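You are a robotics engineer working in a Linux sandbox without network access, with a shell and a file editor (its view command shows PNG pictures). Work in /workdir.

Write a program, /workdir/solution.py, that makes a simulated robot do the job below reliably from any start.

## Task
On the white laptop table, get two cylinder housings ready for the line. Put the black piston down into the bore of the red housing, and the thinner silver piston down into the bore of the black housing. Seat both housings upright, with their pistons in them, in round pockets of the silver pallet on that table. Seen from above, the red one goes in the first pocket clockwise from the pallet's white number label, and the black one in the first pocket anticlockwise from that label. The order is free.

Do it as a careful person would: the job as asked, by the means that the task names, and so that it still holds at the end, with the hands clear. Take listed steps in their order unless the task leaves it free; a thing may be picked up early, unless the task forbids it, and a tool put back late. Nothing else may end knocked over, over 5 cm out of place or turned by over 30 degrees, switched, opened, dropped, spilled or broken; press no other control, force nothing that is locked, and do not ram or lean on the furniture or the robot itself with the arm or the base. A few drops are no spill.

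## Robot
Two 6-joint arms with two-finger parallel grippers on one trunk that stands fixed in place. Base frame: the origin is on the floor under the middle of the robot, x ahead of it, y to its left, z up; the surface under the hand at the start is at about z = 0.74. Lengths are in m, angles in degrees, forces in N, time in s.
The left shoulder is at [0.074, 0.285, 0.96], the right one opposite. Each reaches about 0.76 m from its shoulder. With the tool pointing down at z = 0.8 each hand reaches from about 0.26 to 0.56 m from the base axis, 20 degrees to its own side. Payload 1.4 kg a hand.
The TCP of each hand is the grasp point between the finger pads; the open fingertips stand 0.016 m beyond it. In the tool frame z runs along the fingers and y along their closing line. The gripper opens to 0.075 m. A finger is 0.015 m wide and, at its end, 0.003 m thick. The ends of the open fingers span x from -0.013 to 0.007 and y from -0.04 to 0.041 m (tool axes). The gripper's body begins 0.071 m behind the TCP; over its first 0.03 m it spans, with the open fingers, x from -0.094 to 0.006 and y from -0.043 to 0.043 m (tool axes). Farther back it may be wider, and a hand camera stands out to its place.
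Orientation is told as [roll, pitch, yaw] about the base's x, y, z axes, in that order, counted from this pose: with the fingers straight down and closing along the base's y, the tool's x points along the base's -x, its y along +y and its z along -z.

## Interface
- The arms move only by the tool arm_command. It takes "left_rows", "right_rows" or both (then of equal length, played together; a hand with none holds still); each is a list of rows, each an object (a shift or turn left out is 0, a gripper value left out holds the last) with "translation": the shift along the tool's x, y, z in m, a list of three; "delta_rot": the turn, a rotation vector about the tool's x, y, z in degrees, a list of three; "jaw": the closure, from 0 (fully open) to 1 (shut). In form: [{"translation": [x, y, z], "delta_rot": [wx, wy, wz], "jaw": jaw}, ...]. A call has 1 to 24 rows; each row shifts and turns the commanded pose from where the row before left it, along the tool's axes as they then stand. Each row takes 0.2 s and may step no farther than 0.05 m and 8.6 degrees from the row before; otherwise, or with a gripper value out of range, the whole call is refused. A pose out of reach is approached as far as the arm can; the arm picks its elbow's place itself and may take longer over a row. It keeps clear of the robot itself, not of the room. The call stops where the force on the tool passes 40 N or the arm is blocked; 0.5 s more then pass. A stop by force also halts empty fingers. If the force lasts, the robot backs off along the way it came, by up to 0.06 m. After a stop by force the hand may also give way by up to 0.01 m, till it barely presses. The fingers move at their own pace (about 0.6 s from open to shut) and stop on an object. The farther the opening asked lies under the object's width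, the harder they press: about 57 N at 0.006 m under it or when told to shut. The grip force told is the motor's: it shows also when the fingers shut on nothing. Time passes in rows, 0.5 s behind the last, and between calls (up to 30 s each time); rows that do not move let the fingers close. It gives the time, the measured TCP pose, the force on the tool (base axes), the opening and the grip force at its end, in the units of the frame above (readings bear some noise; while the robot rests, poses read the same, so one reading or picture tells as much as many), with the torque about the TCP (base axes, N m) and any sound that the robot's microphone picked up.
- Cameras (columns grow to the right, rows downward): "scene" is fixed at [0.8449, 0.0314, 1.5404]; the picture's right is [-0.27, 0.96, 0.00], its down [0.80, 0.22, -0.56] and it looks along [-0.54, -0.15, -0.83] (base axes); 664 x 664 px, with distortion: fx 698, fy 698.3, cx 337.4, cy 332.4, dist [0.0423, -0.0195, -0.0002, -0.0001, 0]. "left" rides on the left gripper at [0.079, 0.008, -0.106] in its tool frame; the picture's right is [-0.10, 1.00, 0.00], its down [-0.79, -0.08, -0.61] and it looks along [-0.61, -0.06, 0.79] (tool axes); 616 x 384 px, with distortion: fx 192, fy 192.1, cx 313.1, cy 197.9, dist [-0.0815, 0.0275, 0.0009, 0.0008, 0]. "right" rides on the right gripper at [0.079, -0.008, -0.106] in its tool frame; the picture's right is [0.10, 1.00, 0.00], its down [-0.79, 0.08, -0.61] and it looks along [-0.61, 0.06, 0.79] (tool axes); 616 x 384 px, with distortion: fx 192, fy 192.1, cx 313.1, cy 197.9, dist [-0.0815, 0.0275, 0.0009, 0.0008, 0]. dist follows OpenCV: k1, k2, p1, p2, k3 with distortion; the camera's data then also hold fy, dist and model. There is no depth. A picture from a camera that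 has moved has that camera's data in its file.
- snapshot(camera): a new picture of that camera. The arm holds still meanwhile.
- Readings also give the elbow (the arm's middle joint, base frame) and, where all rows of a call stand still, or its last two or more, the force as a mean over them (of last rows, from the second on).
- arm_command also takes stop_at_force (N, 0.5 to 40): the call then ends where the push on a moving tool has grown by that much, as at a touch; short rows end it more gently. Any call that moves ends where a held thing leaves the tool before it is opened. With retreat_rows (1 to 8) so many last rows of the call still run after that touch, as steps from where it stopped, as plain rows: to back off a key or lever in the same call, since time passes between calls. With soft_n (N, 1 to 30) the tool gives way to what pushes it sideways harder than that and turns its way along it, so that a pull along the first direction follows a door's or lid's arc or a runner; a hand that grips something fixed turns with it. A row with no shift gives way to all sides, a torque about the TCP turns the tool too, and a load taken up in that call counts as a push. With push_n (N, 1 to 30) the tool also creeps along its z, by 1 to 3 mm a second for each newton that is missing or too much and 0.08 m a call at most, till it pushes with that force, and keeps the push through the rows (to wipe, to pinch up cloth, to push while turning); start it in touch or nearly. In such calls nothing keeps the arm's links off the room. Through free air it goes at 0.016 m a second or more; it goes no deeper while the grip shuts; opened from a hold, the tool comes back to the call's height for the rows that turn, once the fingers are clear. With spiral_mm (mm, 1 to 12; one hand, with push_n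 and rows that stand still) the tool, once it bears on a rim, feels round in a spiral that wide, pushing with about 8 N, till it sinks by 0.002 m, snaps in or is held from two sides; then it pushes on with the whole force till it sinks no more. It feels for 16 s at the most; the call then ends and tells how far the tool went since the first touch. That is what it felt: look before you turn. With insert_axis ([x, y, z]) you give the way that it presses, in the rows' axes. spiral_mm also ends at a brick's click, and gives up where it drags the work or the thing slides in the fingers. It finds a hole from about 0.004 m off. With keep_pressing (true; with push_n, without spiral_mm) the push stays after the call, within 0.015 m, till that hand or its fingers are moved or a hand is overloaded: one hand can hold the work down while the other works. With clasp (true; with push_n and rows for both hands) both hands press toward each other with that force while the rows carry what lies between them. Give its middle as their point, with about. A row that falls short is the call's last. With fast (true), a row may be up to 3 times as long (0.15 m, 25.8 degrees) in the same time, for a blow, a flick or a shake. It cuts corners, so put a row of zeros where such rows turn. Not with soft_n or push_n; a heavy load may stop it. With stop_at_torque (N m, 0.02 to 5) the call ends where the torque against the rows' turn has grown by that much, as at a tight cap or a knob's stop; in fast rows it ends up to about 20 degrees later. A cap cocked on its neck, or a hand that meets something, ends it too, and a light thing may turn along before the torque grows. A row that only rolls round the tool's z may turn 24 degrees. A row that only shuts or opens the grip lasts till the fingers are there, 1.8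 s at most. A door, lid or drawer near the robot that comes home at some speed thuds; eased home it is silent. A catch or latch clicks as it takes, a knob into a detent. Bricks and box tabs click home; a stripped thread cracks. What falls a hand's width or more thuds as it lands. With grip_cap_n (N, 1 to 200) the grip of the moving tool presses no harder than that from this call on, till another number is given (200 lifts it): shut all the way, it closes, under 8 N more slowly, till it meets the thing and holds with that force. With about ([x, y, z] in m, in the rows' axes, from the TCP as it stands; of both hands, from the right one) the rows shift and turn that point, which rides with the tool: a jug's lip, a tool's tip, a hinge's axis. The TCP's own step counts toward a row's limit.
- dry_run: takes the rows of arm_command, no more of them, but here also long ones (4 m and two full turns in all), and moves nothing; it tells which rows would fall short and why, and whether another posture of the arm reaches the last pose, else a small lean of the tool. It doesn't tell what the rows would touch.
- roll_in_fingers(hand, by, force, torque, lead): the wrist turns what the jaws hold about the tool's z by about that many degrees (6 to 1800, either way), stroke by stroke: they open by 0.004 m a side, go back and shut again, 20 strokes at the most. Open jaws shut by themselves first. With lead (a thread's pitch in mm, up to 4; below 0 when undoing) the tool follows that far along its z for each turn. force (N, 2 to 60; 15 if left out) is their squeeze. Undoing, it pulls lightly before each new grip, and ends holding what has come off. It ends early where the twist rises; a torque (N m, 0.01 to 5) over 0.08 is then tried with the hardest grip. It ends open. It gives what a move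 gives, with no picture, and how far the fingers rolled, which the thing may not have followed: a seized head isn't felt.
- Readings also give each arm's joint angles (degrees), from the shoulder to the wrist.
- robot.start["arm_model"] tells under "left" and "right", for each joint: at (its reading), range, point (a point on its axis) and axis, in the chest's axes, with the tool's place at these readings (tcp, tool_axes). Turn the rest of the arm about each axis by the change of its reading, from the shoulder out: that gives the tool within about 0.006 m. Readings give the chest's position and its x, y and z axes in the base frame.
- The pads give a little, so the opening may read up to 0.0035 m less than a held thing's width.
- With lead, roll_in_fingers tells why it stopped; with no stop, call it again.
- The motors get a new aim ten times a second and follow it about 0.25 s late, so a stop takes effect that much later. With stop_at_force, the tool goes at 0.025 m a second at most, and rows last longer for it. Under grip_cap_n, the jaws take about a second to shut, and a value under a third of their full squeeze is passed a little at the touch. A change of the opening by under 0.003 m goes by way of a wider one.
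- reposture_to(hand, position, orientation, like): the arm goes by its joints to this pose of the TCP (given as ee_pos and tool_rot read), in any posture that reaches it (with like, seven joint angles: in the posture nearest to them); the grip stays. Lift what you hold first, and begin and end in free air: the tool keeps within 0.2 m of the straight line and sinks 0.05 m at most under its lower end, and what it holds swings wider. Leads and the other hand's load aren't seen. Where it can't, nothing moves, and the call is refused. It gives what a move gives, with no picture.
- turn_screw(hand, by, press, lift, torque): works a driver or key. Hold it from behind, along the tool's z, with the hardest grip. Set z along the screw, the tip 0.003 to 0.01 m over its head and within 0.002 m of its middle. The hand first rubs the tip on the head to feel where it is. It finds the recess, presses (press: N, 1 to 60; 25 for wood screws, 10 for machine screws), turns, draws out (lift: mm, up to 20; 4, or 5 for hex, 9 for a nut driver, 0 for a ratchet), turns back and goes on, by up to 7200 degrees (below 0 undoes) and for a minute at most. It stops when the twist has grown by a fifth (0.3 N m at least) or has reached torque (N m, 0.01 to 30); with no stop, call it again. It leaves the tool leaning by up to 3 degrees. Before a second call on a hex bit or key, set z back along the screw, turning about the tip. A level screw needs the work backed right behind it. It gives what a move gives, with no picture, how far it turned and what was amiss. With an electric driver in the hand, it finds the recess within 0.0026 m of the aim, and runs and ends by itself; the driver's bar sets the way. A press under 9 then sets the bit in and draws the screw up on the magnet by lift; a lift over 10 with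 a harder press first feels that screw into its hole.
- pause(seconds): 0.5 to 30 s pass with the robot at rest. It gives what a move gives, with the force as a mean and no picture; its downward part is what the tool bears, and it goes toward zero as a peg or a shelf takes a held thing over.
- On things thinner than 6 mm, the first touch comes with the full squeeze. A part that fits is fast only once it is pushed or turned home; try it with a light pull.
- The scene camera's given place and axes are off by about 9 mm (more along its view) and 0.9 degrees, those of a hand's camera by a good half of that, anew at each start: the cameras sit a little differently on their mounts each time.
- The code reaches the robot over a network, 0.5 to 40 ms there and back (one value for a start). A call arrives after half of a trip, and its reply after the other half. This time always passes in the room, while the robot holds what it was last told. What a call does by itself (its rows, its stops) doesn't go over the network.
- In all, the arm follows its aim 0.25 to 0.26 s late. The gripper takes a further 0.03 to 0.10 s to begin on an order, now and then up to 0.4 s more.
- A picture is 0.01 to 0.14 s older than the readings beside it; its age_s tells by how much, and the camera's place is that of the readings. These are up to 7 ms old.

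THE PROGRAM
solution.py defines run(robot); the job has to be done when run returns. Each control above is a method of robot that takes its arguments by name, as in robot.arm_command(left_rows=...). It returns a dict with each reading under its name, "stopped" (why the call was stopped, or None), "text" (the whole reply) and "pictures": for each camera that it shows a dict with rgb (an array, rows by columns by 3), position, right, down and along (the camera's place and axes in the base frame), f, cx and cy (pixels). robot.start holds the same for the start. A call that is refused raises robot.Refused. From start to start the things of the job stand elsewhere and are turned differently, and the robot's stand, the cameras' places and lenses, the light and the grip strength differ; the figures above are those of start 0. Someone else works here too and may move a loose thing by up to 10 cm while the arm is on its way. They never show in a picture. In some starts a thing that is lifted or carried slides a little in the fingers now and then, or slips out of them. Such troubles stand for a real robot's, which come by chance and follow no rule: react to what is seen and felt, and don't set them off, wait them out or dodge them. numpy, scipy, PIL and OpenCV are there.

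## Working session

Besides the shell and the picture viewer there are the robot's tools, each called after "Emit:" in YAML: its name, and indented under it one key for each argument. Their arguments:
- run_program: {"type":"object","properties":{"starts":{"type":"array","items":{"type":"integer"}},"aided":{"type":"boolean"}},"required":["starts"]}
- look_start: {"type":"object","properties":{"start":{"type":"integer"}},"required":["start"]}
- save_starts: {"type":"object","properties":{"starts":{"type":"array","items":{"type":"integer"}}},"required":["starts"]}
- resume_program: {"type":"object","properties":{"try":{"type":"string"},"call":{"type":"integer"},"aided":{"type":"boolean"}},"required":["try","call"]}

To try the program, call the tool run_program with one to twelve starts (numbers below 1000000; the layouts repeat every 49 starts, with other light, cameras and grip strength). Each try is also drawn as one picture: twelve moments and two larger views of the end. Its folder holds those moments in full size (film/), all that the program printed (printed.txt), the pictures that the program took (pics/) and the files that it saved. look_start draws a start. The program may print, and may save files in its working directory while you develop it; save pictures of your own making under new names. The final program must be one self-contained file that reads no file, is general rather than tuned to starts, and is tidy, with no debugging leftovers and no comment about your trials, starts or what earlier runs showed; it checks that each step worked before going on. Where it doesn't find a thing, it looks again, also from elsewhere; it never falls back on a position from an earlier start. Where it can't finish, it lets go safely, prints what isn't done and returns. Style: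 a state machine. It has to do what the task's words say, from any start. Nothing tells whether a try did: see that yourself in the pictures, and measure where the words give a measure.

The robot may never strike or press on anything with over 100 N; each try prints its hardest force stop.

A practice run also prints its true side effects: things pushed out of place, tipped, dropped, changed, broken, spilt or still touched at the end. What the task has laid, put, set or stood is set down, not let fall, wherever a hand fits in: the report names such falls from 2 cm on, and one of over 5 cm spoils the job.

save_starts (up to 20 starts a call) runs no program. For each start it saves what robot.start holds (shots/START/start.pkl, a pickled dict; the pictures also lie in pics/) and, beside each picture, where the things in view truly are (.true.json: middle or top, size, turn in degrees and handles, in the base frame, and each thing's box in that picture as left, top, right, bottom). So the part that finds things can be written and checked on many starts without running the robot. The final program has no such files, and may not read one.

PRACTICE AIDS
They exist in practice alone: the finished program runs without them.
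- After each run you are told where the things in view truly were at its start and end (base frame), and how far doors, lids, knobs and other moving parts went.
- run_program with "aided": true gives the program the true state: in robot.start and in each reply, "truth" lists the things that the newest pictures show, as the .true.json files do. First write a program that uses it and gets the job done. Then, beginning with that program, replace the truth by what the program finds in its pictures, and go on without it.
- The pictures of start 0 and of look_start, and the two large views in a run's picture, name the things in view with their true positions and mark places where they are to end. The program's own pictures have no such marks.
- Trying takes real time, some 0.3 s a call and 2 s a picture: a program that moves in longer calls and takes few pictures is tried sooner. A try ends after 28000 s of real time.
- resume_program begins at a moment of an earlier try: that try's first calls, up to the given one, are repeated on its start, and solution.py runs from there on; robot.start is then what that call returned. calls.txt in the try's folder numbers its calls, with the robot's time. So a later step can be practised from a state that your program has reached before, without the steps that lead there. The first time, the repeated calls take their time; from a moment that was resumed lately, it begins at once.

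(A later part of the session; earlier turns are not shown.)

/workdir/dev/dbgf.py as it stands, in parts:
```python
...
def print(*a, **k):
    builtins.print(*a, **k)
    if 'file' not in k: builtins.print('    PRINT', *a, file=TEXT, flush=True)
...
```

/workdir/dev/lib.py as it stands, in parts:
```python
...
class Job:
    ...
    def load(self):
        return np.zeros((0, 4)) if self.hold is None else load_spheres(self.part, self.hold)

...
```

Emit:
run_program:
  starts: [336,337,338,339,340,341,342,343,344,345,346,347]

```text
start 336: the program ran to its end; ended at 422 s after 217 calls; force stops 0; side effects: none; picture: runs/059_start336/film.png
truly, at the start (base frame, m): large piston middle [0.726, -0.059, 0.752], turned -19.0 degrees; housing red top [0.646, -0.111, 0.743], turned -135.0 degrees; small piston middle [0.52, -0.387, 0.752], turned 127.0 degrees; housing black top [0.588, -0.289, 0.743], turned 161.0 degrees; large-bore housing middle [0.646, -0.111, 0.752], turned -145.0 degrees; fourth pocket of pallet 04 top [0.441, 0.016, 0.777], turned -47.0 degrees; small-bore housing middle [0.588, -0.289, 0.752], turned -106.0 degrees; second pocket of pallet 04 top [0.522, 0.092, 0.777], turned -47.0 degrees; network plug tab middle [0.379, -0.215, 0.765], turned to -0.0 degrees (shut 0.0, open 18.0); network plug middle [0.379, -0.214, 0.754], turned -137.0 degrees; carrier pallet middle [0.458, 0.079, 0.76], turned -47.0 degrees; laptop middle [0.263, -0.378, 0.752], turned -137.0 degrees; laptop lid middle [0.394, -0.518, 0.869], turned to 125.1 degrees (shut 0.0, open 135.0); network lead middle [0.549, -0.046, 0.745]; large-bore housing middle [0.552, -0.339, 0.752], turned 135.0 degrees
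truly, at the end (base frame, m): large piston middle [0.448, 0.019, 0.792], turned -35.0 degrees; housing red top [0.448, 0.018, 0.78], turned -116.0 degrees; small piston middle [0.525, 0.096, 0.792], turned 121.0 degrees; housing black top [0.525, 0.096, 0.78], turned 179.0 degrees; large-bore housing middle [0.448, 0.018, 0.789], turned -126.0 degrees; fourth pocket of pallet 04 top [0.447, 0.018, 0.777], turned -45.0 degrees; small-bore housing middle [0.525, 0.096, 0.789], turned -87.0 degrees; second pocket of pallet 04 top [0.526, 0.096, 0.777], turned -45.0 degrees; laptop lid middle [0.395, -0.52, 0.867], turned to 126.6 degrees (shut 0.0, open 135.0); laptop middle [0.263, -0.378, 0.752], turned -137.0 degrees; network plug tab middle [0.379, -0.215, 0.765], turned to -0.0 degrees (shut 0.0, open 18.0)
truly, parts that move: network plug tab turns from 0 (shut) to 18 (open) degrees: -0 at the start, -0 to -0 on the way, -0 at the end; laptop lid turns from 0 (shut) to 135 (open) degrees: 125.1 at the start, 79.3 to 126.6 on the way, 126.6 at the end; air pressure knob turns from 0 (shut) to 240 (open) degrees: 180 at the start, 180 to 180 on the way, 180 at the end
Done: both housings are in their pockets, each with its piston.

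start 337: the program ran to its end; ended at 369 s after 186 calls; force stops 0; side effects: none; picture: runs/059_start337/film.png
truly, at the start (base frame, m): large piston middle [0.681, -0.257, 0.752], turned 155.0 degrees; housing red top [0.59, -0.295, 0.743], turned 39.0 degrees; small piston middle [0.518, -0.48, 0.752], turned -155.0 degrees; housing black top [0.459, -0.245, 0.743], turned -116.0 degrees; large-bore housing middle [0.59, -0.295, 0.752], turned 29.0 degrees; fourth pocket of pallet 04 top [0.415, 0.091, 0.777], turned 130.0 degrees; small-bore housing middle [0.459, -0.245, 0.752], turned -22.0 degrees; second pocket of pallet 04 top [0.33, 0.02, 0.777], turned 130.0 degrees; laptop lid middle [0.394, -0.588, 0.869], turned to 125.1 degrees (shut 0.0, open 135.0); carrier pallet middle [0.394, 0.029, 0.76], turned 130.0 degrees; laptop middle [0.263, -0.448, 0.752], turned -137.0 degrees; network plug tab middle [0.379, -0.285, 0.765], turned to -0.0 degrees (shut 0.0, open 18.0); network plug middle [0.379, -0.285, 0.754], turned -137.0 degrees; large-bore housing middle [0.552, -0.41, 0.752], turned 135.0 degrees; network lead middle [0.549, -0.116, 0.745]
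truly, at the end (base frame, m): large piston middle [0.416, 0.091, 0.792], turned -162.0 degrees; housing red top [0.415, 0.09, 0.78], turned 88.0 degrees; small piston middle [0.33, 0.019, 0.792], turned -152.0 degrees; housing black top [0.33, 0.019, 0.78], turned -53.0 degrees; large-bore housing middle [0.415, 0.09, 0.789], turned 78.0 degrees; fourth pocket of pallet 04 top [0.415, 0.091, 0.777], turned 130.0 degrees; small-bore housing middle [0.33, 0.019, 0.789], turned 41.0 degrees; second pocket of pallet 04 top [0.33, 0.02, 0.777], turned 130.0 degrees; laptop lid middle [0.395, -0.59, 0.867], turned to 126.6 degrees (shut 0.0, open 135.0); laptop middle [0.263, -0.448, 0.752], turned -137.0 degrees; network plug tab middle [0.379, -0.285, 0.765], turned to -0.0 degrees (shut 0.0, open 18.0); network plug middle [0.379, -0.285, 0.754], turned -137.0 degrees
truly, parts that move: laptop lid turns from 0 (shut) to 135 (open) degrees: 125.1 at the start, 81.7 to 126.6 on the way, 126.6 at the end; network plug tab turns from 0 (shut) to 18 (open) degrees: -0 at the start, -0 to -0 on the way, -0 at the end; air pressure knob turns from 0 (shut) to 240 (open) degrees: 180 at the start, 180 to 180 on the way, 180 at the end
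Done: both housings are in their pockets, each with its piston.

start 338: the program ran to its end; ended at 750 s after 373 calls; force stops 0; side effects: none; picture: runs/059_start338/film.png
truly, at the start (base frame, m): large piston middle [0.554, -0.272, 0.752], turned 47.0 degrees; housing red top [0.612, -0.131, 0.743], turned 105.0 degrees; small piston middle [0.511, -0.375, 0.752], turned 0.0 degrees; housing black top [0.4, -0.131, 0.75], turned -90.0 degrees; large-bore housing middle [0.612, -0.131, 0.752], turned 95.0 degrees; fourth pocket of pallet 04 top [0.456, 0.038, 0.777], turned 32.0 degrees; small-bore housing middle [0.4, -0.134, 0.759], turned 3.0 degrees; second pocket of pallet 04 top [0.398, 0.133, 0.777], turned 32.0 degrees; carrier pallet middle [0.397, 0.068, 0.76], turned 32.0 degrees; network plug tab middle [0.308, -0.215, 0.765], turned to -0.0 degrees (shut 0.0, open 18.0); network plug middle [0.309, -0.214, 0.754], turned -137.0 degrees; network lead middle [0.481, -0.049, 0.746]; large-bore housing middle [0.481, -0.339, 0.752], turned 135.0 degrees; laptop lid middle [0.323, -0.518, 0.869], turned to 125.1 degrees (shut 0.0, open 135.0); laptop middle [0.192, -0.378, 0.752], turned -137.0 degrees; air pressure knob middle [0.751, 0.126, 0.943], turned to 180.0 degrees (shut 0.0, open 240.0)
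truly, at the end (base frame, m): large piston middle [0.46, 0.05, 0.792], turned 73.0 degrees; housing red top [0.46, 0.049, 0.78], turned 129.0 degrees; small piston middle [0.412, 0.15, 0.792], turned 149.0 degrees; housing black top [0.412, 0.15, 0.78], turned 8.0 degrees; large-bore housing middle [0.46, 0.049, 0.789], turned 119.0 degrees; fourth pocket of pallet 04 top [0.461, 0.05, 0.777], turned 26.0 degrees; small-bore housing middle [0.412, 0.15, 0.789], turned 102.0 degrees; second pocket of pallet 04 top [0.411, 0.15, 0.777], turned 26.0 degrees; laptop lid middle [0.328, -0.525, 0.864], turned to 128.8 degrees (shut 0.0, open 135.0); laptop middle [0.195, -0.378, 0.752], turned -138.0 degrees; network plug tab middle [0.314, -0.217, 0.765], turned to -0.0 degrees (shut 0.0, open 18.0); network plug middle [0.314, -0.216, 0.754], turned -138.0 degrees; large-bore housing middle [0.481, -0.339, 0.752], turned 135.0 degrees
truly, parts that move: network plug tab turns from 0 (shut) to 18 (open) degrees: -0 at the start, -0 to -0 on the way, -0 at the end; laptop lid turns from 0 (shut) to 135 (open) degrees: 125.1 at the start, 78.6 to 128.8 on the way, 128.8 at the end; air pressure knob turns from 0 (shut) to 240 (open) degrees: 180 at the start, 180 to 180 on the way, 180 at the end
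put_aside: something holds the arm back
the black housing is not seated
the black housing is not seated
Done: both housings are in their pockets, each with its piston.

start 339: the program ran to its end; ended at 224 s after 133 calls; force stops 0; side effects: none; picture: runs/059_start339/film.png
truly, at the start (base frame, m): large piston middle [0.651, -0.262, 0.752], turned 15.0 degrees; housing red top [0.507, -0.299, 0.743], turned 141.0 degrees; small piston middle [0.588, -0.329, 0.752], turned 89.0 degrees; housing black top [0.52, -0.205, 0.743], turned -109.0 degrees; large-bore housing middle [0.507, -0.299, 0.752], turned 131.0 degrees; fourth pocket of pallet 04 top [0.381, -0.166, 0.777], turned -45.0 degrees; small-bore housing middle [0.52, -0.205, 0.752], turned -15.0 degrees; second pocket of pallet 04 top [0.46, -0.088, 0.777], turned -45.0 degrees; network plug tab middle [0.379, -0.285, 0.765], turned to -0.0 degrees (shut 0.0, open 18.0); network plug middle [0.379, -0.285, 0.754], turned -137.0 degrees; laptop middle [0.263, -0.448, 0.752], turned -137.0 degrees; laptop lid middle [0.394, -0.588, 0.869], turned to 125.1 degrees (shut 0.0, open 135.0); carrier pallet middle [0.397, -0.103, 0.76], turned -45.0 degrees; large-bore housing middle [0.552, -0.41, 0.752], turned 135.0 degrees; network lead middle [0.549, -0.116, 0.745]
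truly, at the end (base frame, m): large piston middle [0.38, -0.166, 0.792], turned 40.0 degrees; housing red top [0.38, -0.166, 0.78], turned 164.0 degrees; small piston middle [0.459, -0.088, 0.792], turned 124.0 degrees; housing black top [0.459, -0.088, 0.78], turned -113.0 degrees; large-bore housing middle [0.38, -0.166, 0.789], turned 154.0 degrees; fourth pocket of pallet 04 top [0.381, -0.166, 0.777], turned -45.0 degrees; small-bore housing middle [0.459, -0.088, 0.789], turned -19.0 degrees; second pocket of pallet 04 top [0.46, -0.088, 0.777], turned -45.0 degrees; laptop lid middle [0.394, -0.588, 0.869], turned to 125.1 degrees (shut 0.0, open 135.0); laptop middle [0.263, -0.448, 0.752], turned -137.0 degrees; network plug tab middle [0.379, -0.285, 0.765], turned to -0.0 degrees (shut 0.0, open 18.0); network plug middle [0.379, -0.285, 0.754], turned -137.0 degrees
truly, parts that move: network plug tab turns from 0 (shut) to 18 (open) degrees: -0 at the start, -0 to -0 on the way, -0 at the end; laptop lid turns from 0 (shut) to 135 (open) degrees: 125.1 at the start, 125.1 to 125.1 on the way, 125.1 at the end; air pressure knob turns from 0 (shut) to 240 (open) degrees: 180 at the start, 180 to 180 on the way, 180 at the end
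Done: both housings are in their pockets, each with its piston.

start 340: the program ran to its end; ended at 376 s after 189 calls; force stops 0; side effects: none; picture: runs/059_start340/film.png
truly, at the start (base frame, m): large piston middle [0.709, -0.217, 0.752], turned 174.0 degrees; housing red top [0.621, -0.339, 0.743], turned 120.0 degrees; small piston middle [0.519, -0.481, 0.752], turned 96.0 degrees; housing black top [0.377, -0.189, 0.743], turned 161.0 degrees; large-bore housing middle [0.621, -0.339, 0.752], turned 110.0 degrees; fourth pocket of pallet 04 top [0.437, 0.091, 0.777], turned 171.0 degrees; small-bore housing middle [0.377, -0.189, 0.752], turned -105.0 degrees; second pocket of pallet 04 top [0.419, -0.018, 0.777], turned 171.0 degrees; network plug tab middle [0.379, -0.285, 0.765], turned to -0.0 degrees (shut 0.0, open 18.0); network plug middle [0.379, -0.285, 0.754], turned -137.0 degrees; carrier pallet middle [0.462, 0.03, 0.76], turned 171.0 degrees; laptop middle [0.263, -0.448, 0.752], turned -137.0 degrees; laptop lid middle [0.394, -0.588, 0.869], turned to 125.1 degrees (shut 0.0, open 135.0); network lead middle [0.549, -0.116, 0.745]; large-bore housing middle [0.552, -0.41, 0.752], turned 135.0 degrees; charging plug middle [0.27, -0.632, 0.752], turned -137.0 degrees
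truly, at the end (base frame, m): large piston middle [0.437, 0.09, 0.792], turned -146.0 degrees; housing red top [0.437, 0.09, 0.78], turned 169.0 degrees; small piston middle [0.42, -0.018, 0.792], turned 84.0 degrees; housing black top [0.42, -0.018, 0.78], turned 179.0 degrees; large-bore housing middle [0.437, 0.09, 0.789], turned 159.0 degrees; fourth pocket of pallet 04 top [0.437, 0.091, 0.777], turned 171.0 degrees; small-bore housing middle [0.42, -0.018, 0.789], turned -87.0 degrees; second pocket of pallet 04 top [0.419, -0.019, 0.777], turned 171.0 degrees; laptop lid middle [0.396, -0.591, 0.866], turned to 127.1 degrees (shut 0.0, open 135.0); laptop middle [0.263, -0.448, 0.752], turned -137.0 degrees; network plug tab middle [0.379, -0.285, 0.765], turned to -0.0 degrees (shut 0.0, open 18.0); network plug middle [0.379, -0.285, 0.754], turned -137.0 degrees; charging plug middle [0.27, -0.632, 0.752], turned -137.0 degrees
truly, parts that move: network plug tab turns from 0 (shut) to 18 (open) degrees: -0 at the start, -0 to -0 on the way, -0 at the end; laptop lid turns from 0 (shut) to 135 (open) degrees: 125.1 at the start, 81.1 to 127.1 on the way, 127.1 at the end; air pressure knob turns from 0 (shut) to 240 (open) degrees: 180 at the start, 180 to 180 on the way, 180 at the end
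Done: both housings are in their pockets, each with its piston.

start 341: the program ran to its end; ended at 360 s after 180 calls; force stops 0; side effects: none; picture: runs/059_start341/film.png
truly, at the start (base frame, m): large piston middle [0.624, -0.069, 0.752], turned -151.0 degrees; housing red top [0.637, -0.152, 0.743], turned 170.0 degrees; small piston middle [0.438, -0.416, 0.752], turned -40.0 degrees; housing black top [0.468, -0.095, 0.743], turned -85.0 degrees; large-bore housing middle [0.637, -0.152, 0.752], turned 160.0 degrees; fourth pocket of pallet 04 top [0.405, 0.142, 0.777], turned 134.0 degrees; small-bore housing middle [0.468, -0.095, 0.752], turned 9.0 degrees; second pocket of pallet 04 top [0.325, 0.065, 0.777], turned 134.0 degrees; network plug tab middle [0.308, -0.215, 0.765], turned to -0.0 degrees (shut 0.0, open 18.0); network plug middle [0.309, -0.214, 0.754], turned -137.0 degrees; large-bore housing middle [0.481, -0.339, 0.752], turned 135.0 degrees; laptop lid middle [0.323, -0.518, 0.869], turned to 125.1 degrees (shut 0.0, open 135.0); laptop middle [0.192, -0.378, 0.752], turned -137.0 degrees; carrier pallet middle [0.388, 0.078, 0.76], turned 134.0 degrees; network lead middle [0.479, -0.046, 0.745]; paper sheet middle [0.721, -0.3, 0.74]
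truly, at the end (base frame, m): large piston middle [0.404, 0.141, 0.792], turned -125.0 degrees; housing red top [0.405, 0.141, 0.78], turned -152.0 degrees; small piston middle [0.325, 0.065, 0.792], turned 5.0 degrees; housing black top [0.324, 0.065, 0.78], turned -59.0 degrees; large-bore housing middle [0.405, 0.141, 0.789], turned -162.0 degrees; fourth pocket of pallet 04 top [0.406, 0.142, 0.777], turned 134.0 degrees; small-bore housing middle [0.324, 0.065, 0.789], turned 35.0 degrees; second pocket of pallet 04 top [0.325, 0.066, 0.777], turned 134.0 degrees; laptop lid middle [0.323, -0.518, 0.868], turned to 125.4 degrees (shut 0.0, open 135.0); laptop middle [0.192, -0.378, 0.752], turned -137.0 degrees; network plug tab middle [0.308, -0.215, 0.765], turned to -0.0 degrees (shut 0.0, open 18.0); network plug middle [0.309, -0.214, 0.754], turned -137.0 degrees; large-bore housing middle [0.481, -0.339, 0.752], turned 135.0 degrees
truly, parts that move: network plug tab turns from 0 (shut) to 18 (open) degrees: -0 at the start, -0 to -0 on the way, -0 at the end; laptop lid turns from 0 (shut) to 135 (open) degrees: 125.1 at the start, 77.2 to 125.4 on the way, 125.4 at the end; air pressure knob turns from 0 (shut) to 240 (open) degrees: 180 at the start, 180 to 180 on the way, 180 at the end
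Done: both housings are in their pockets, each with its piston.

start 342: the program ran to its end; ended at 299 s after 183 calls; force stops 0; side effects: none; picture: runs/059_start342/film.png
truly, at the start (base frame, m): large piston middle [0.723, -0.103, 0.752], turned -59.0 degrees; housing red top [0.67, -0.185, 0.743], turned 33.0 degrees; small piston middle [0.497, -0.241, 0.752], turned 8.0 degrees; housing black top [0.581, -0.234, 0.743], turned -98.0 degrees; large-bore housing middle [0.67, -0.185, 0.752], turned 23.0 degrees; fourth pocket of pallet 04 top [0.304, -0.078, 0.777], turned -55.0 degrees; small-bore housing middle [0.581, -0.234, 0.752], turned -4.0 degrees; second pocket of pallet 04 top [0.395, -0.015, 0.777], turned -55.0 degrees; network plug tab middle [0.344, -0.25, 0.765], turned to -0.0 degrees (shut 0.0, open 18.0); network plug middle [0.344, -0.25, 0.754], turned -137.0 degrees; carrier pallet middle [0.331, -0.018, 0.76], turned -55.0 degrees; laptop middle [0.228, -0.413, 0.752], turned -137.0 degrees; large-bore housing middle [0.516, -0.375, 0.752], turned 135.0 degrees; laptop lid middle [0.358, -0.553, 0.869], turned to 125.1 degrees (shut 0.0, open 135.0); network lead middle [0.514, -0.081, 0.745]
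truly, at the end (base frame, m): large piston middle [0.305, -0.078, 0.792], turned -23.0 degrees; housing red top [0.305, -0.078, 0.78], turned 72.0 degrees; small piston middle [0.395, -0.014, 0.792], turned 46.0 degrees; housing black top [0.395, -0.014, 0.78], turned -61.0 degrees; large-bore housing middle [0.305, -0.078, 0.789], turned 62.0 degrees; fourth pocket of pallet 04 top [0.304, -0.078, 0.777], turned -55.0 degrees; small-bore housing middle [0.395, -0.014, 0.789], turned 33.0 degrees; second pocket of pallet 04 top [0.396, -0.015, 0.777], turned -55.0 degrees; laptop lid middle [0.358, -0.553, 0.869], turned to 125.1 degrees (shut 0.0, open 135.0); laptop middle [0.228, -0.413, 0.752], turned -137.0 degrees; network plug tab middle [0.344, -0.25, 0.765], turned to -0.0 degrees (shut 0.0, open 18.0); network plug middle [0.344, -0.25, 0.754], turned -137.0 degrees
truly, parts that move: network plug tab turns from 0 (shut) to 18 (open) degrees: -0 at the start, -0 to -0 on the way, -0 at the end; laptop lid turns from 0 (shut) to 135 (open) degrees: 125.1 at the start, 125.1 to 125.1 on the way, 125.1 at the end; air pressure knob turns from 0 (shut) to 240 (open) degrees: 180 at the start, 180 to 180 on the way, 180 at the end
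Done: both housings are in their pockets, each with its piston.

start 343: the program ran to its end; ended at 286 s after 173 calls; force stops 0; side effects: none; picture: runs/059_start343/film.png
truly, at the start (base frame, m): large piston middle [0.654, -0.234, 0.752], turned -20.0 degrees; housing red top [0.497, -0.279, 0.743], turned -120.0 degrees; small piston middle [0.449, -0.339, 0.752], turned -133.0 degrees; housing black top [0.462, -0.214, 0.743], turned -99.0 degrees; large-bore housing middle [0.497, -0.279, 0.752], turned -130.0 degrees; fourth pocket of pallet 04 top [0.367, -0.044, 0.777], turned -20.0 degrees; small-bore housing middle [0.462, -0.214, 0.752], turned -5.0 degrees; second pocket of pallet 04 top [0.405, 0.061, 0.777], turned -20.0 degrees; carrier pallet middle [0.354, 0.021, 0.76], turned -20.0 degrees; network plug tab middle [0.308, -0.285, 0.765], turned to -0.0 degrees (shut 0.0, open 18.0); network plug middle [0.309, -0.285, 0.754], turned -137.0 degrees; laptop middle [0.192, -0.448, 0.752], turned -137.0 degrees; network lead middle [0.479, -0.116, 0.745]; laptop lid middle [0.323, -0.588, 0.869], turned to 125.1 degrees (shut 0.0, open 135.0); large-bore housing middle [0.481, -0.41, 0.752], turned 135.0 degrees
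truly, at the end (base frame, m): large piston middle [0.366, -0.044, 0.792], turned 14.0 degrees; housing red top [0.366, -0.044, 0.78], turned -82.0 degrees; small piston middle [0.405, 0.061, 0.792], turned -51.0 degrees; housing black top [0.405, 0.062, 0.78], turned -63.0 degrees; large-bore housing middle [0.366, -0.044, 0.789], turned -92.0 degrees; fourth pocket of pallet 04 top [0.367, -0.044, 0.777], turned -20.0 degrees; small-bore housing middle [0.405, 0.062, 0.789], turned 31.0 degrees; second pocket of pallet 04 top [0.405, 0.061, 0.777], turned -20.0 degrees; laptop lid middle [0.323, -0.588, 0.869], turned to 125.1 degrees (shut 0.0, open 135.0); laptop middle [0.192, -0.448, 0.752], turned -137.0 degrees; network plug tab middle [0.308, -0.285, 0.765], turned to -0.0 degrees (shut 0.0, open 18.0); network plug middle [0.309, -0.285, 0.754], turned -137.0 degrees; large-bore housing middle [0.481, -0.41, 0.752], turned 135.0 degrees
truly, parts that move: network plug tab turns from 0 (shut) to 18 (open) degrees: -0 at the start, -0 to -0 on the way, -0 at the end; laptop lid turns from 0 (shut) to 135 (open) degrees: 125.1 at the start, 125.1 to 125.1 on the way, 125.1 at the end; air pressure knob turns from 0 (shut) to 240 (open) degrees: 180 at the start, 180 to 180 on the way, 180 at the end
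Done: both housings are in their pockets, each with its piston.

start 344: the program ran to its end; ended at 305 s after 188 calls; force stops 0; side effects: none; picture: runs/059_start344/film.png
truly, at the start (base frame, m): large piston middle [0.627, -0.066, 0.752], turned -148.0 degrees; housing red top [0.588, -0.229, 0.743], turned -25.0 degrees; small piston middle [0.471, -0.239, 0.752], turned -112.0 degrees; housing black top [0.425, -0.1, 0.752], turned 135.0 degrees; large-bore housing middle [0.588, -0.229, 0.752], turned -35.0 degrees; fourth pocket of pallet 04 top [0.393, 0.079, 0.777], turned 83.0 degrees; small-bore housing middle [0.429, -0.102, 0.761], turned -125.0 degrees; second pocket of pallet 04 top [0.283, 0.092, 0.777], turned 83.0 degrees; carrier pallet middle [0.333, 0.052, 0.76], turned 83.0 degrees; network plug tab middle [0.308, -0.215, 0.765], turned to -0.0 degrees (shut 0.0, open 18.0); network plug middle [0.309, -0.214, 0.754], turned -137.0 degrees; laptop middle [0.192, -0.378, 0.752], turned -137.0 degrees; network lead middle [0.482, -0.05, 0.746]; large-bore housing middle [0.481, -0.339, 0.752], turned 135.0 degrees; laptop lid middle [0.323, -0.518, 0.869], turned to 125.1 degrees (shut 0.0, open 135.0); air pressure knob middle [0.751, 0.126, 0.943], turned to 180.0 degrees (shut 0.0, open 240.0)
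truly, at the end (base frame, m): large piston middle [0.392, 0.078, 0.792], turned -135.0 degrees; housing red top [0.392, 0.078, 0.78], turned 18.0 degrees; small piston middle [0.283, 0.091, 0.792], turned -48.0 degrees; housing black top [0.283, 0.091, 0.78], turned -136.0 degrees; large-bore housing middle [0.392, 0.078, 0.789], turned 8.0 degrees; fourth pocket of pallet 04 top [0.393, 0.079, 0.777], turned 83.0 degrees; small-bore housing middle [0.283, 0.091, 0.789], turned -42.0 degrees; second pocket of pallet 04 top [0.283, 0.092, 0.777], turned 83.0 degrees; laptop lid middle [0.323, -0.518, 0.868], turned to 125.3 degrees (shut 0.0, open 135.0); laptop middle [0.192, -0.378, 0.752], turned -137.0 degrees; network plug tab middle [0.308, -0.215, 0.765], turned to -0.0 degrees (shut 0.0, open 18.0); network plug middle [0.309, -0.214, 0.754], turned -137.0 degrees; large-bore housing middle [0.481, -0.339, 0.752], turned 135.0 degrees
truly, parts that move: network plug tab turns from 0 (shut) to 18 (open) degrees: -0 at the start, -0 to -0 on the way, -0 at the end; laptop lid turns from 0 (shut) to 135 (open) degrees: 125.1 at the start, 125.1 to 125.3 on the way, 125.3 at the end; air pressure knob turns from 0 (shut) to 240 (open) degrees: 180 at the start, 180 to 180 on the way, 180 at the end
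lift: stopped in row 6 (right hand): the held thing left the tool; the commanded pose is now the measured one
the black housing has slipped out
Done: both housings are in their pockets, each with its piston.

start 345: the program ran to its end; ended at 237 s after 145 calls; force stops 0; side effects: none; picture: runs/059_start345/film.png
truly, at the start (base frame, m): large piston middle [0.548, -0.223, 0.752], turned -164.0 degrees; housing red top [0.595, -0.26, 0.743], turned -135.0 degrees; small piston middle [0.577, -0.308, 0.752], turned -83.0 degrees; housing black top [0.474, -0.179, 0.743], turned 41.0 degrees; large-bore housing middle [0.595, -0.26, 0.752], turned -145.0 degrees; fourth pocket of pallet 04 top [0.374, -0.008, 0.777], turned 136.0 degrees; small-bore housing middle [0.474, -0.179, 0.752], turned 135.0 degrees; second pocket of pallet 04 top [0.296, -0.088, 0.777], turned 136.0 degrees; carrier pallet middle [0.359, -0.072, 0.76], turned 136.0 degrees; network plug tab middle [0.344, -0.25, 0.765], turned to -0.0 degrees (shut 0.0, open 18.0); network plug middle [0.344, -0.25, 0.754], turned -137.0 degrees; laptop lid middle [0.358, -0.553, 0.869], turned to 125.1 degrees (shut 0.0, open 135.0); laptop middle [0.228, -0.413, 0.752], turned -137.0 degrees; large-bore housing middle [0.516, -0.375, 0.752], turned 135.0 degrees; network lead middle [0.514, -0.081, 0.745]
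truly, at the end (base frame, m): large piston middle [0.373, -0.009, 0.792], turned -134.0 degrees; housing red top [0.373, -0.009, 0.78], turned -97.0 degrees; small piston middle [0.296, -0.087, 0.792], turned -81.0 degrees; housing black top [0.296, -0.087, 0.78], turned 65.0 degrees; large-bore housing middle [0.373, -0.009, 0.789], turned -107.0 degrees; fourth pocket of pallet 04 top [0.374, -0.008, 0.777], turned 136.0 degrees; small-bore housing middle [0.296, -0.087, 0.789], turned 159.0 degrees; second pocket of pallet 04 top [0.297, -0.088, 0.777], turned 136.0 degrees; laptop lid middle [0.358, -0.553, 0.869], turned to 125.1 degrees (shut 0.0, open 135.0); laptop middle [0.228, -0.413, 0.752], turned -137.0 degrees; network plug tab middle [0.344, -0.25, 0.765], turned to -0.0 degrees (shut 0.0, open 18.0); network plug middle [0.344, -0.25, 0.754], turned -137.0 degrees
truly, parts that move: network plug tab turns from 0 (shut) to 18 (open) degrees: -0 at the start, -0 to -0 on the way, -0 at the end; laptop lid turns from 0 (shut) to 135 (open) degrees: 125.1 at the start, 125.1 to 125.1 on the way, 125.1 at the end; air pressure knob turns from 0 (shut) to 240 (open) degrees: 180 at the start, 180 to 180 on the way, 180 at the end
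Done: both housings are in their pockets, each with its piston.

start 346: the program ran to its end; ended at 258 s after 146 calls; force stops 0; side effects: none; picture: runs/059_start346/film.png
truly, at the start (base frame, m): large piston middle [0.722, -0.152, 0.752], turned -23.0 degrees; housing red top [0.643, -0.247, 0.743], turned -109.0 degrees; small piston middle [0.559, -0.354, 0.752], turned 131.0 degrees; housing black top [0.545, -0.301, 0.743], turned 37.0 degrees; large-bore housing middle [0.643, -0.247, 0.752], turned -119.0 degrees; fourth pocket of pallet 04 top [0.451, 0.04, 0.777], turned 78.0 degrees; small-bore housing middle [0.545, -0.301, 0.752], turned 131.0 degrees; second pocket of pallet 04 top [0.342, 0.063, 0.777], turned 78.0 degrees; network plug tab middle [0.344, -0.25, 0.765], turned to -0.0 degrees (shut 0.0, open 18.0); network plug middle [0.344, -0.25, 0.754], turned -137.0 degrees; carrier pallet middle [0.389, 0.018, 0.76], turned 78.0 degrees; large-bore housing middle [0.516, -0.375, 0.752], turned 135.0 degrees; laptop lid middle [0.358, -0.553, 0.869], turned to 125.1 degrees (shut 0.0, open 135.0); laptop middle [0.228, -0.413, 0.752], turned -137.0 degrees; network lead middle [0.514, -0.081, 0.745]; paper sheet middle [0.757, -0.335, 0.74]
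truly, at the end (base frame, m): large piston middle [0.451, 0.039, 0.792], turned -1.0 degrees; housing red top [0.45, 0.04, 0.78], turned -71.0 degrees; small piston middle [0.342, 0.063, 0.792], turned -166.0 degrees; housing black top [0.342, 0.063, 0.78], turned 91.0 degrees; large-bore housing middle [0.45, 0.04, 0.789], turned -81.0 degrees; fourth pocket of pallet 04 top [0.451, 0.04, 0.777], turned 78.0 degrees; small-bore housing middle [0.342, 0.063, 0.789], turned -175.0 degrees; second pocket of pallet 04 top [0.343, 0.063, 0.777], turned 78.0 degrees; laptop lid middle [0.358, -0.553, 0.869], turned to 125.1 degrees (shut 0.0, open 135.0); laptop middle [0.228, -0.413, 0.752], turned -137.0 degrees; network plug tab middle [0.344, -0.25, 0.765], turned to -0.0 degrees (shut 0.0, open 18.0); network plug middle [0.344, -0.25, 0.754], turned -137.0 degrees
truly, parts that move: network plug tab turns from 0 (shut) to 18 (open) degrees: -0 at the start, -0 to -0 on the way, -0 at the end; laptop lid turns from 0 (shut) to 135 (open) degrees: 125.1 at the start, 125.1 to 125.1 on the way, 125.1 at the end; air pressure knob turns from 0 (shut) to 240 (open) degrees: 180 at the start, 180 to 180 on the way, 180 at the end
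Done: both housings are in their pockets, each with its piston.

start 347: the program ran to its end; ended at 240 s after 142 calls; force stops 0; side effects: none; picture: runs/059_start347/film.png
truly, at the start (base frame, m): large piston middle [0.709, -0.232, 0.752], turned 93.0 degrees; housing red top [0.677, -0.28, 0.743], turned 126.0 degrees; small piston middle [0.607, -0.32, 0.752], turned -165.0 degrees; housing black top [0.515, -0.298, 0.743], turned -94.0 degrees; large-bore housing middle [0.677, -0.28, 0.752], turned 116.0 degrees; fourth pocket of pallet 04 top [0.259, -0.065, 0.777], turned -122.0 degrees; small-bore housing middle [0.515, -0.298, 0.752], turned 0.0 degrees; second pocket of pallet 04 top [0.353, -0.124, 0.777], turned -122.0 degrees; laptop lid middle [0.394, -0.588, 0.869], turned to 125.1 degrees (shut 0.0, open 135.0); laptop middle [0.263, -0.448, 0.752], turned -137.0 degrees; carrier pallet middle [0.325, -0.066, 0.76], turned -122.0 degrees; network plug tab middle [0.379, -0.285, 0.765], turned to -0.0 degrees (shut 0.0, open 18.0); network plug middle [0.379, -0.285, 0.754], turned -137.0 degrees; large-bore housing middle [0.552, -0.41, 0.752], turned 135.0 degrees; charging plug middle [0.27, -0.632, 0.752], turned -137.0 degrees; charging lead middle [0.405, -0.689, 0.745]
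truly, at the end (base frame, m): large piston middle [0.26, -0.065, 0.792], turned 178.0 degrees; housing red top [0.26, -0.064, 0.78], turned -146.0 degrees; small piston middle [0.354, -0.124, 0.792], turned -131.0 degrees; housing black top [0.353, -0.124, 0.78], turned -62.0 degrees; large-bore housing middle [0.26, -0.064, 0.789], turned -156.0 degrees; fourth pocket of pallet 04 top [0.259, -0.065, 0.777], turned -122.0 degrees; small-bore housing middle [0.353, -0.124, 0.789], turned 32.0 degrees; second pocket of pallet 04 top [0.353, -0.124, 0.777], turned -122.0 degrees; laptop lid middle [0.394, -0.588, 0.869], turned to 125.1 degrees (shut 0.0, open 135.0); laptop middle [0.263, -0.448, 0.752], turned -137.0 degrees; network plug tab middle [0.379, -0.285, 0.765], turned to -0.0 degrees (shut 0.0, open 18.0); network plug middle [0.379, -0.285, 0.754], turned -137.0 degrees; charging plug middle [0.27, -0.632, 0.752], turned -137.0 degrees
truly, parts that move: laptop lid turns from 0 (shut) to 135 (open) degrees: 125.1 at the start, 125.1 to 125.1 on the way, 125.1 at the end; network plug tab turns from 0 (shut) to 18 (open) degrees: -0 at the start, -0 to -0 on the way, -0 at the end; air pressure knob turns from 0 (shut) to 240 (open) degrees: 180 at the start, 180 to 180 on the way, 180 at the end
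Done: both housings are in their pockets, each with its piston.
```

```bash
cd /workdir/dev; ls ../runs/059_start338 ../runs/059_start338/pics | head -120 | tr '\n' ' '; head -5 ../runs/059_start338/calls.txt; grep -n "truth\|pickle" ../solution.py
```

```text
../runs/059_start338: calls.txt film film.png pics printed.txt solution.py  ../runs/059_start338/pics: 000_left.json 000_left.png 000_right.json 000_right.png 000_scene.json 000_scene.png 006_scene.json 006_scene.png 013_right.json 013_right.png 016_right.json 016_right.png 018_right.json 018_right.png 025_right.json 025_right.png 027_right.json 027_right.png 030_right.json 030_right.png 037_right.json 037_right.png 049_right.json 049_right.png 052_right.json 052_right.png 069_right.json 069_right.png 075_right.json 075_right.png 078_right.json 078_right.png 081_right.json 081_right.png 090_right.json 090_right.png 094_right.json 094_right.png 096_right.json 096_right.png 110_right.json 110_right.png 116_right.json 116_right.png 120_right.json 120_right.png 122_right.json 122_right.png 134_right.json 134_right.png 138_right.json 138_right.png 141_right.json 141_right.png 181_right.json 181_right.png 184_right.json 184_right.png 185_right.json 185_right.png 187_right.json 187_right.png 192_scene.json 192_scene.png 195_right.json 195_right.png 199_right.json 199_right.png 201_right.json 201_right.png 205_right.json 205_right.png 207_right.json 207_right.png 209_right.json 209_right.png 213_right.json 213_right.png 216_right.json 216_right.png 219_right.json 219_right.png 233_right.json 233_right.png 239_right.json 239_right.png 240_right.json 240_right.png 242_right.json 242_right.png 246_scene.json 246_scene.png 249_right.json 249_right.png 251_right.json 251_right.png 255_right.json 255_right.png 257_right.json 257_right.png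 261_right.json 261_right.png 264_right.json 264_right.png 266_right.json 266_right.png 269_right.json 269_right.png 274_right.json 274_right.png 275_right.json 1 2.4 s arm_command
2 3.1 s reposture_to
3 6.9 s arm_command
4 7.6 s reposture_to
5 7.7 s snapshot
874:    def correct(self, view, fit, truth, known, noise):
883:        self.offsets = self.offsets + gain @ twist_between(fit.pose, truth)[known]
```

View /workdir/runs/059_start338/film.png

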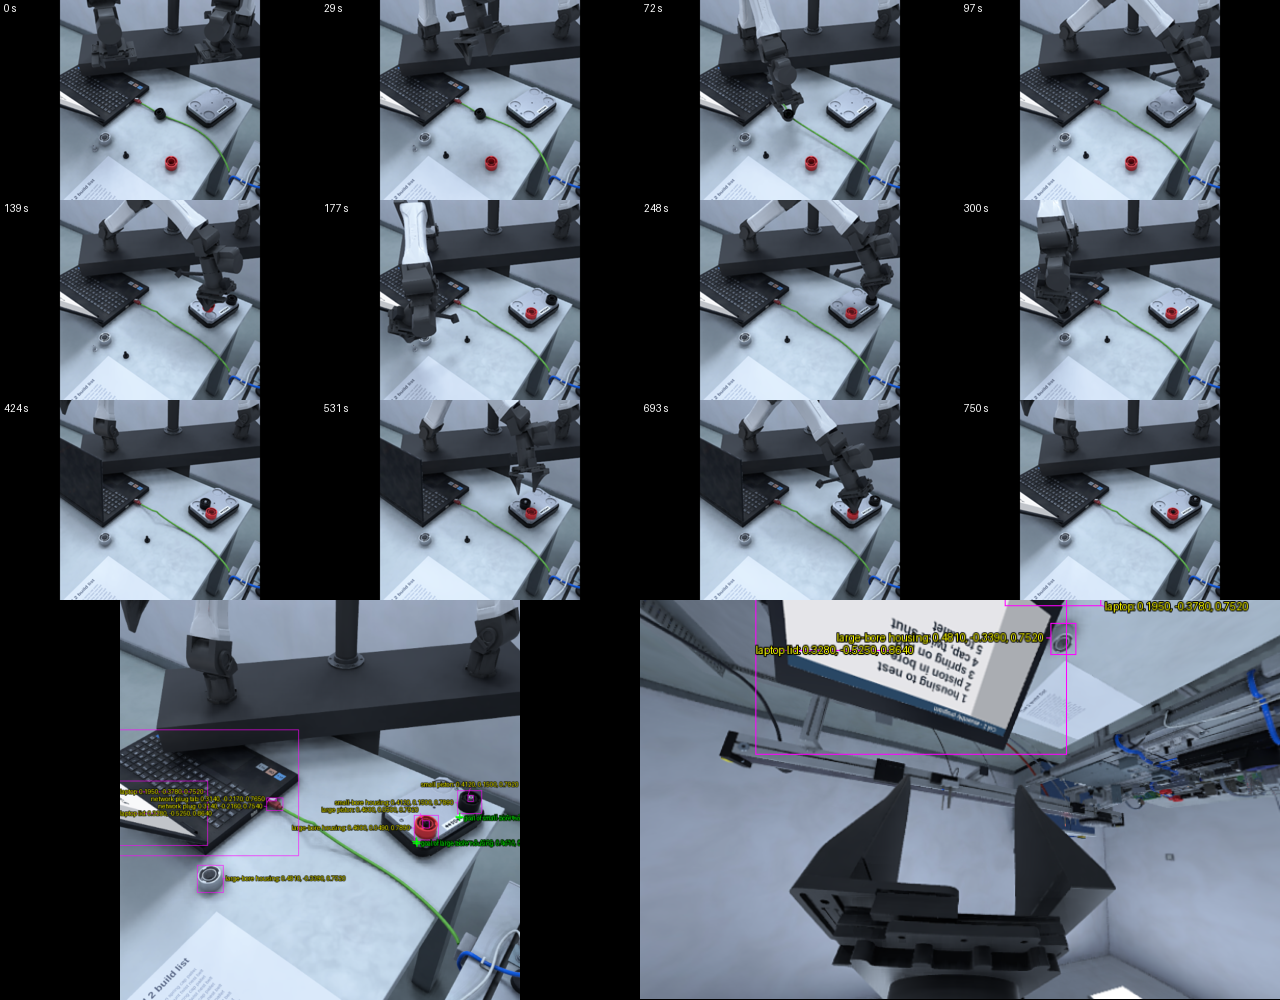

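```bash
cd /workdir/dev; sed -n '130,240p' ../runs/059_start338/calls.txt | awk '{printf "%s:%s%s ", $1,$2,substr($4,1,1)}'; python - <<'E'
import cv2,numpy as np
d='/workdir/runs/059_start338/pics/'
ims=[]
for n in '141_right 181_right 184_right 187_right 192_scene 199_right 213_right 216_right 219_right 233_right 239_right 242_right'.split():
    im=cv2.imread(d+n+'.png')
    im=im[30:330,130:490] if 'right' in n else im[100:600,0:600]
    im=cv2.resize((255*(im/255)**.7).astype(np.uint8),(400,333),interpolation=cv2.INTER_CUBIC);cv2.putText(im,n,(3,14),0,.5,(0,255,255),1);ims.append(im)
cv2.imwrite('/tmp/p338.png',np.vstack([np.hstack(ims[i:i+4]) for i in (0,4,8)]))
E
```

```text
130:230.8a 131:232.1a 132:233.3a 133:234.0a 134:234.7a 135:236.2a 136:237.4a 137:238.8a 138:240.0a 139:240.9a 140:241.7a 141:242.4a 142:243.8a 143:245.0a 144:246.3a 145:247.5a 146:248.8a 147:250.2a 148:251.4a 149:252.7a 150:254.8a 151:257.4a 152:257.4s 153:261.4a 154:261.5s 155:262.1s 156:267.7a 157:267.7s 158:274.6a 159:281.4a 160:283.4a 161:283.4s 162:291.2a 163:292.4a 164:292.4s 165:299.7a 166:301.9a 167:301.9s 168:308.8a 169:308.8s 170:315.8a 171:319.7a 172:319.7s 173:326.5a 174:326.5s 175:332.4a 176:332.4s 177:339.5a 178:341.8a 179:341.8s 180:347.7a 181:353.0a 182:353.0s 183:358.5a 184:358.5s 185:359.4a 186:360.6a 187:365.9a 188:368.6a 189:371.5a 190:376.9a 191:380.4a 192:381.3a 193:382.6a 194:385.5a 195:391.0a 196:394.3a 197:394.3s 198:397.8a 199:399.1a 200:404.4a 201:406.4a 202:406.4s 203:406.9s 204:410.8a 205:410.8s 206:417.3a 207:422.6a 208:423.7a 209:423.7s 210:435.4a 211:438.9a 212:439.0s 213:444.0a 214:444.0s 215:450.7a 216:452.4a 217:452.4s 218:456.2a 219:456.2s 220:462.9a 221:468.2a 222:469.9a 223:469.9s 224:475.8a 225:475.8s 226:480.4a 227:480.4s 228:487.2a 229:489.9a 230:489.9s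 231:495.9a 232:501.2a 233:501.9a 234:502.0s 235:502.0s 236:507.4a 237:507.4s 238:510.3a 239:511.0a 240:513.3a 
```

View /tmp/p338.png

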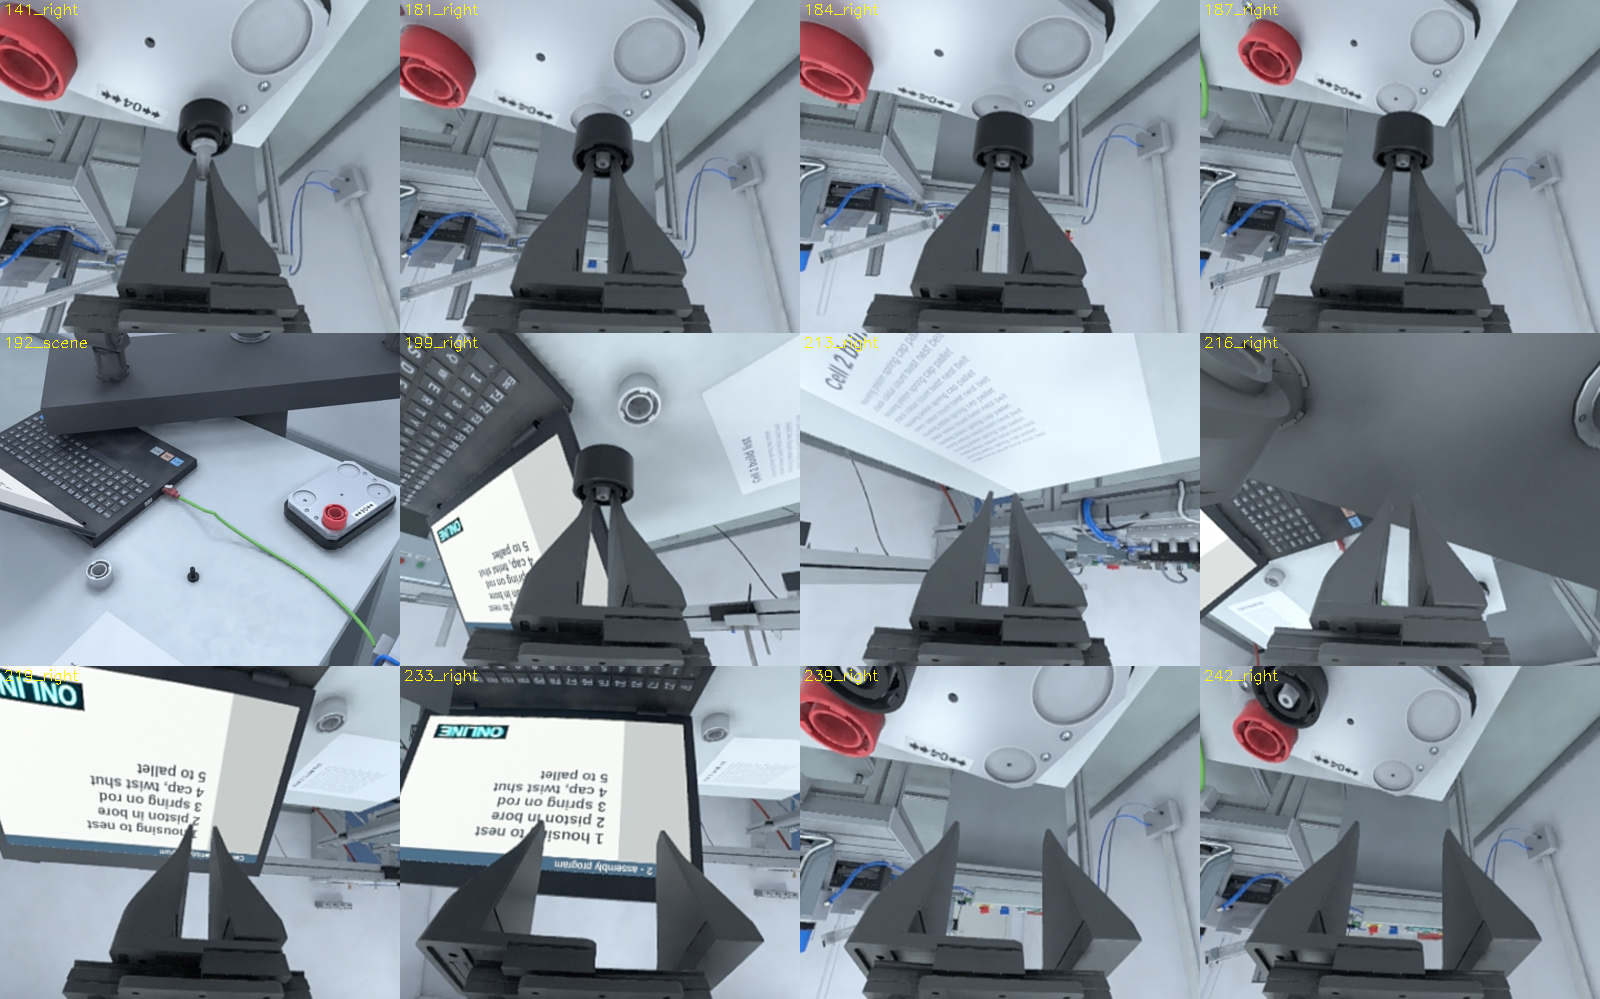

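```bash
cd /workdir/dev; cat > /tmp/r.py <<'E'
import glob,pickle,itertools
n=0
for f in sorted(glob.glob('/workdir/runs/*/log.pkl')):
    C=[e for e in pickle.load(open(f,'rb')) if e['k']=='cmd']
    for s,g in itertools.groupby(C,key=lambda e:e['state']):
        g=list(g)
        if s=='release' and g[0]['w']<.012:
            n+=1
            if len(g)>4: print(f.split('/')[3],g[0]['call'],' '.join(f"{e['w']*1e3:.1f}/{(e['pos'][2]-g[0]['pos'][2])*1e3:.0f}" for e in g))
print(n)
E
python /tmp/r.py; sed -n '118,152p' ../runs/059_start338/calls.txt | awk '{printf "%s:%s%s ", $1,$2,substr($4,1,1)}'; cat ../runs/059_start338/pics/181_right.json | head -c 600; sed -n '/^class Fingers/,/^class [A-EG-Z]/p' src/30_shapes.py | head -40
```

```text
118:213.2a 119:215.0a 120:216.9a 121:220.8a 122:221.5a 123:222.4a 124:223.2a 125:223.9a 126:225.3a 127:226.5a 128:227.7a 129:229.3a 130:230.8a 131:232.1a 132:233.3a 133:234.0a 134:234.7a 135:236.2a 136:237.4a 137:238.8a 138:240.0a 139:240.9a 140:241.7a 141:242.4a 142:243.8a 143:245.0a 144:246.3a 145:247.5a 146:248.8a 147:250.2a 148:251.4a 149:252.7a 150:254.8a 151:257.4a 152:257.4s {"position": [0.314, 0.0275, 0.9032], "right": [-0.8277, 0.5602, -0.032], "down": [0.2037, 0.353, 0.9132], "along": [0.5228, 0.7494, -0.4063], "f": 192.0, "cx": 313.1, "cy": 197.9, "fy": 192.1, "dist": [-0.0815, 0.0275, 0.0009, 0.0008, 0], "model": "radial", "age_s": 0.084}class Fingers(Shape):
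    """The two fingers at a given opening, in the tool frame."""
    width: float
    faint = 8.0
    # One finger, with y counted outward from its pad: three corners of its back, three of its pad.
    corners = np.array([[6.8, 2.95, 15.4], [6.9, 7.65, -11.8], [7.2, 18.1, -37.3],
                        [-2.6, 0, 17.1], [-16.8, 0, 1.6], [-32.6, 0, -22.6]]) * MM

    def placed(self, points, side):
        return (points + 0.5 * self.width * Y) * [1, side, 1]

    def outline(self, eye):
        edges = []
        for side in (-1, 1):
            corners = self.placed(self.corners, side)
            for first, count, out in ((0, 12, 1), (1, 10, 1), (3, 5, -1), (4, 8, -1)):
                start, step = corners[first], corners[first + 1] - corners[first]
                edges.append(line(start + 0.12 * step, start + 0.85 * step, count, side * out * Y, 1))
            tip = corners[0] - side * 1.4 * MM * Y
            edges.append(line(tip - 0.3 * MM * Y, tip + 0.3 * MM * Y, 3, Z, 1))
        return np.vstack(edges)

    def hide(self, view, tool):
        """Mark in a hand camera's view what the fingers and the gripper's body cover."""
        view.hide(carry(tool, grid([-94, 6], [-43, 43], [-100, -71]) * MM))
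        root = np.array([[7, 32, -66], [7, 0, -66], [-75, 0, -66], [7, 0, -12]]) * MM
        tip = np.r_[self.corners[[0, 1, 3, 4]], [[6.7 * MM, 0, 15.3 * MM], root[3]]]
        for side, block in itertools.product((-1, 1), (tip, np.r_[self.corners[[1, 2, 4, 5]], root])):
            view.hide(carry(tool, self.placed(block, side)))
        view.hidden = cv2.dilate(view.hidden, np.ones((4, 4), np.uint8))
Traceback (most recent call last):
  File "/tmp/r.py", line 4, in <module>
    C=[e for e in pickle.load(open(f,'rb')) if e['k']=='cmd']
                                               ~^^^^^
KeyError: 'k'
```

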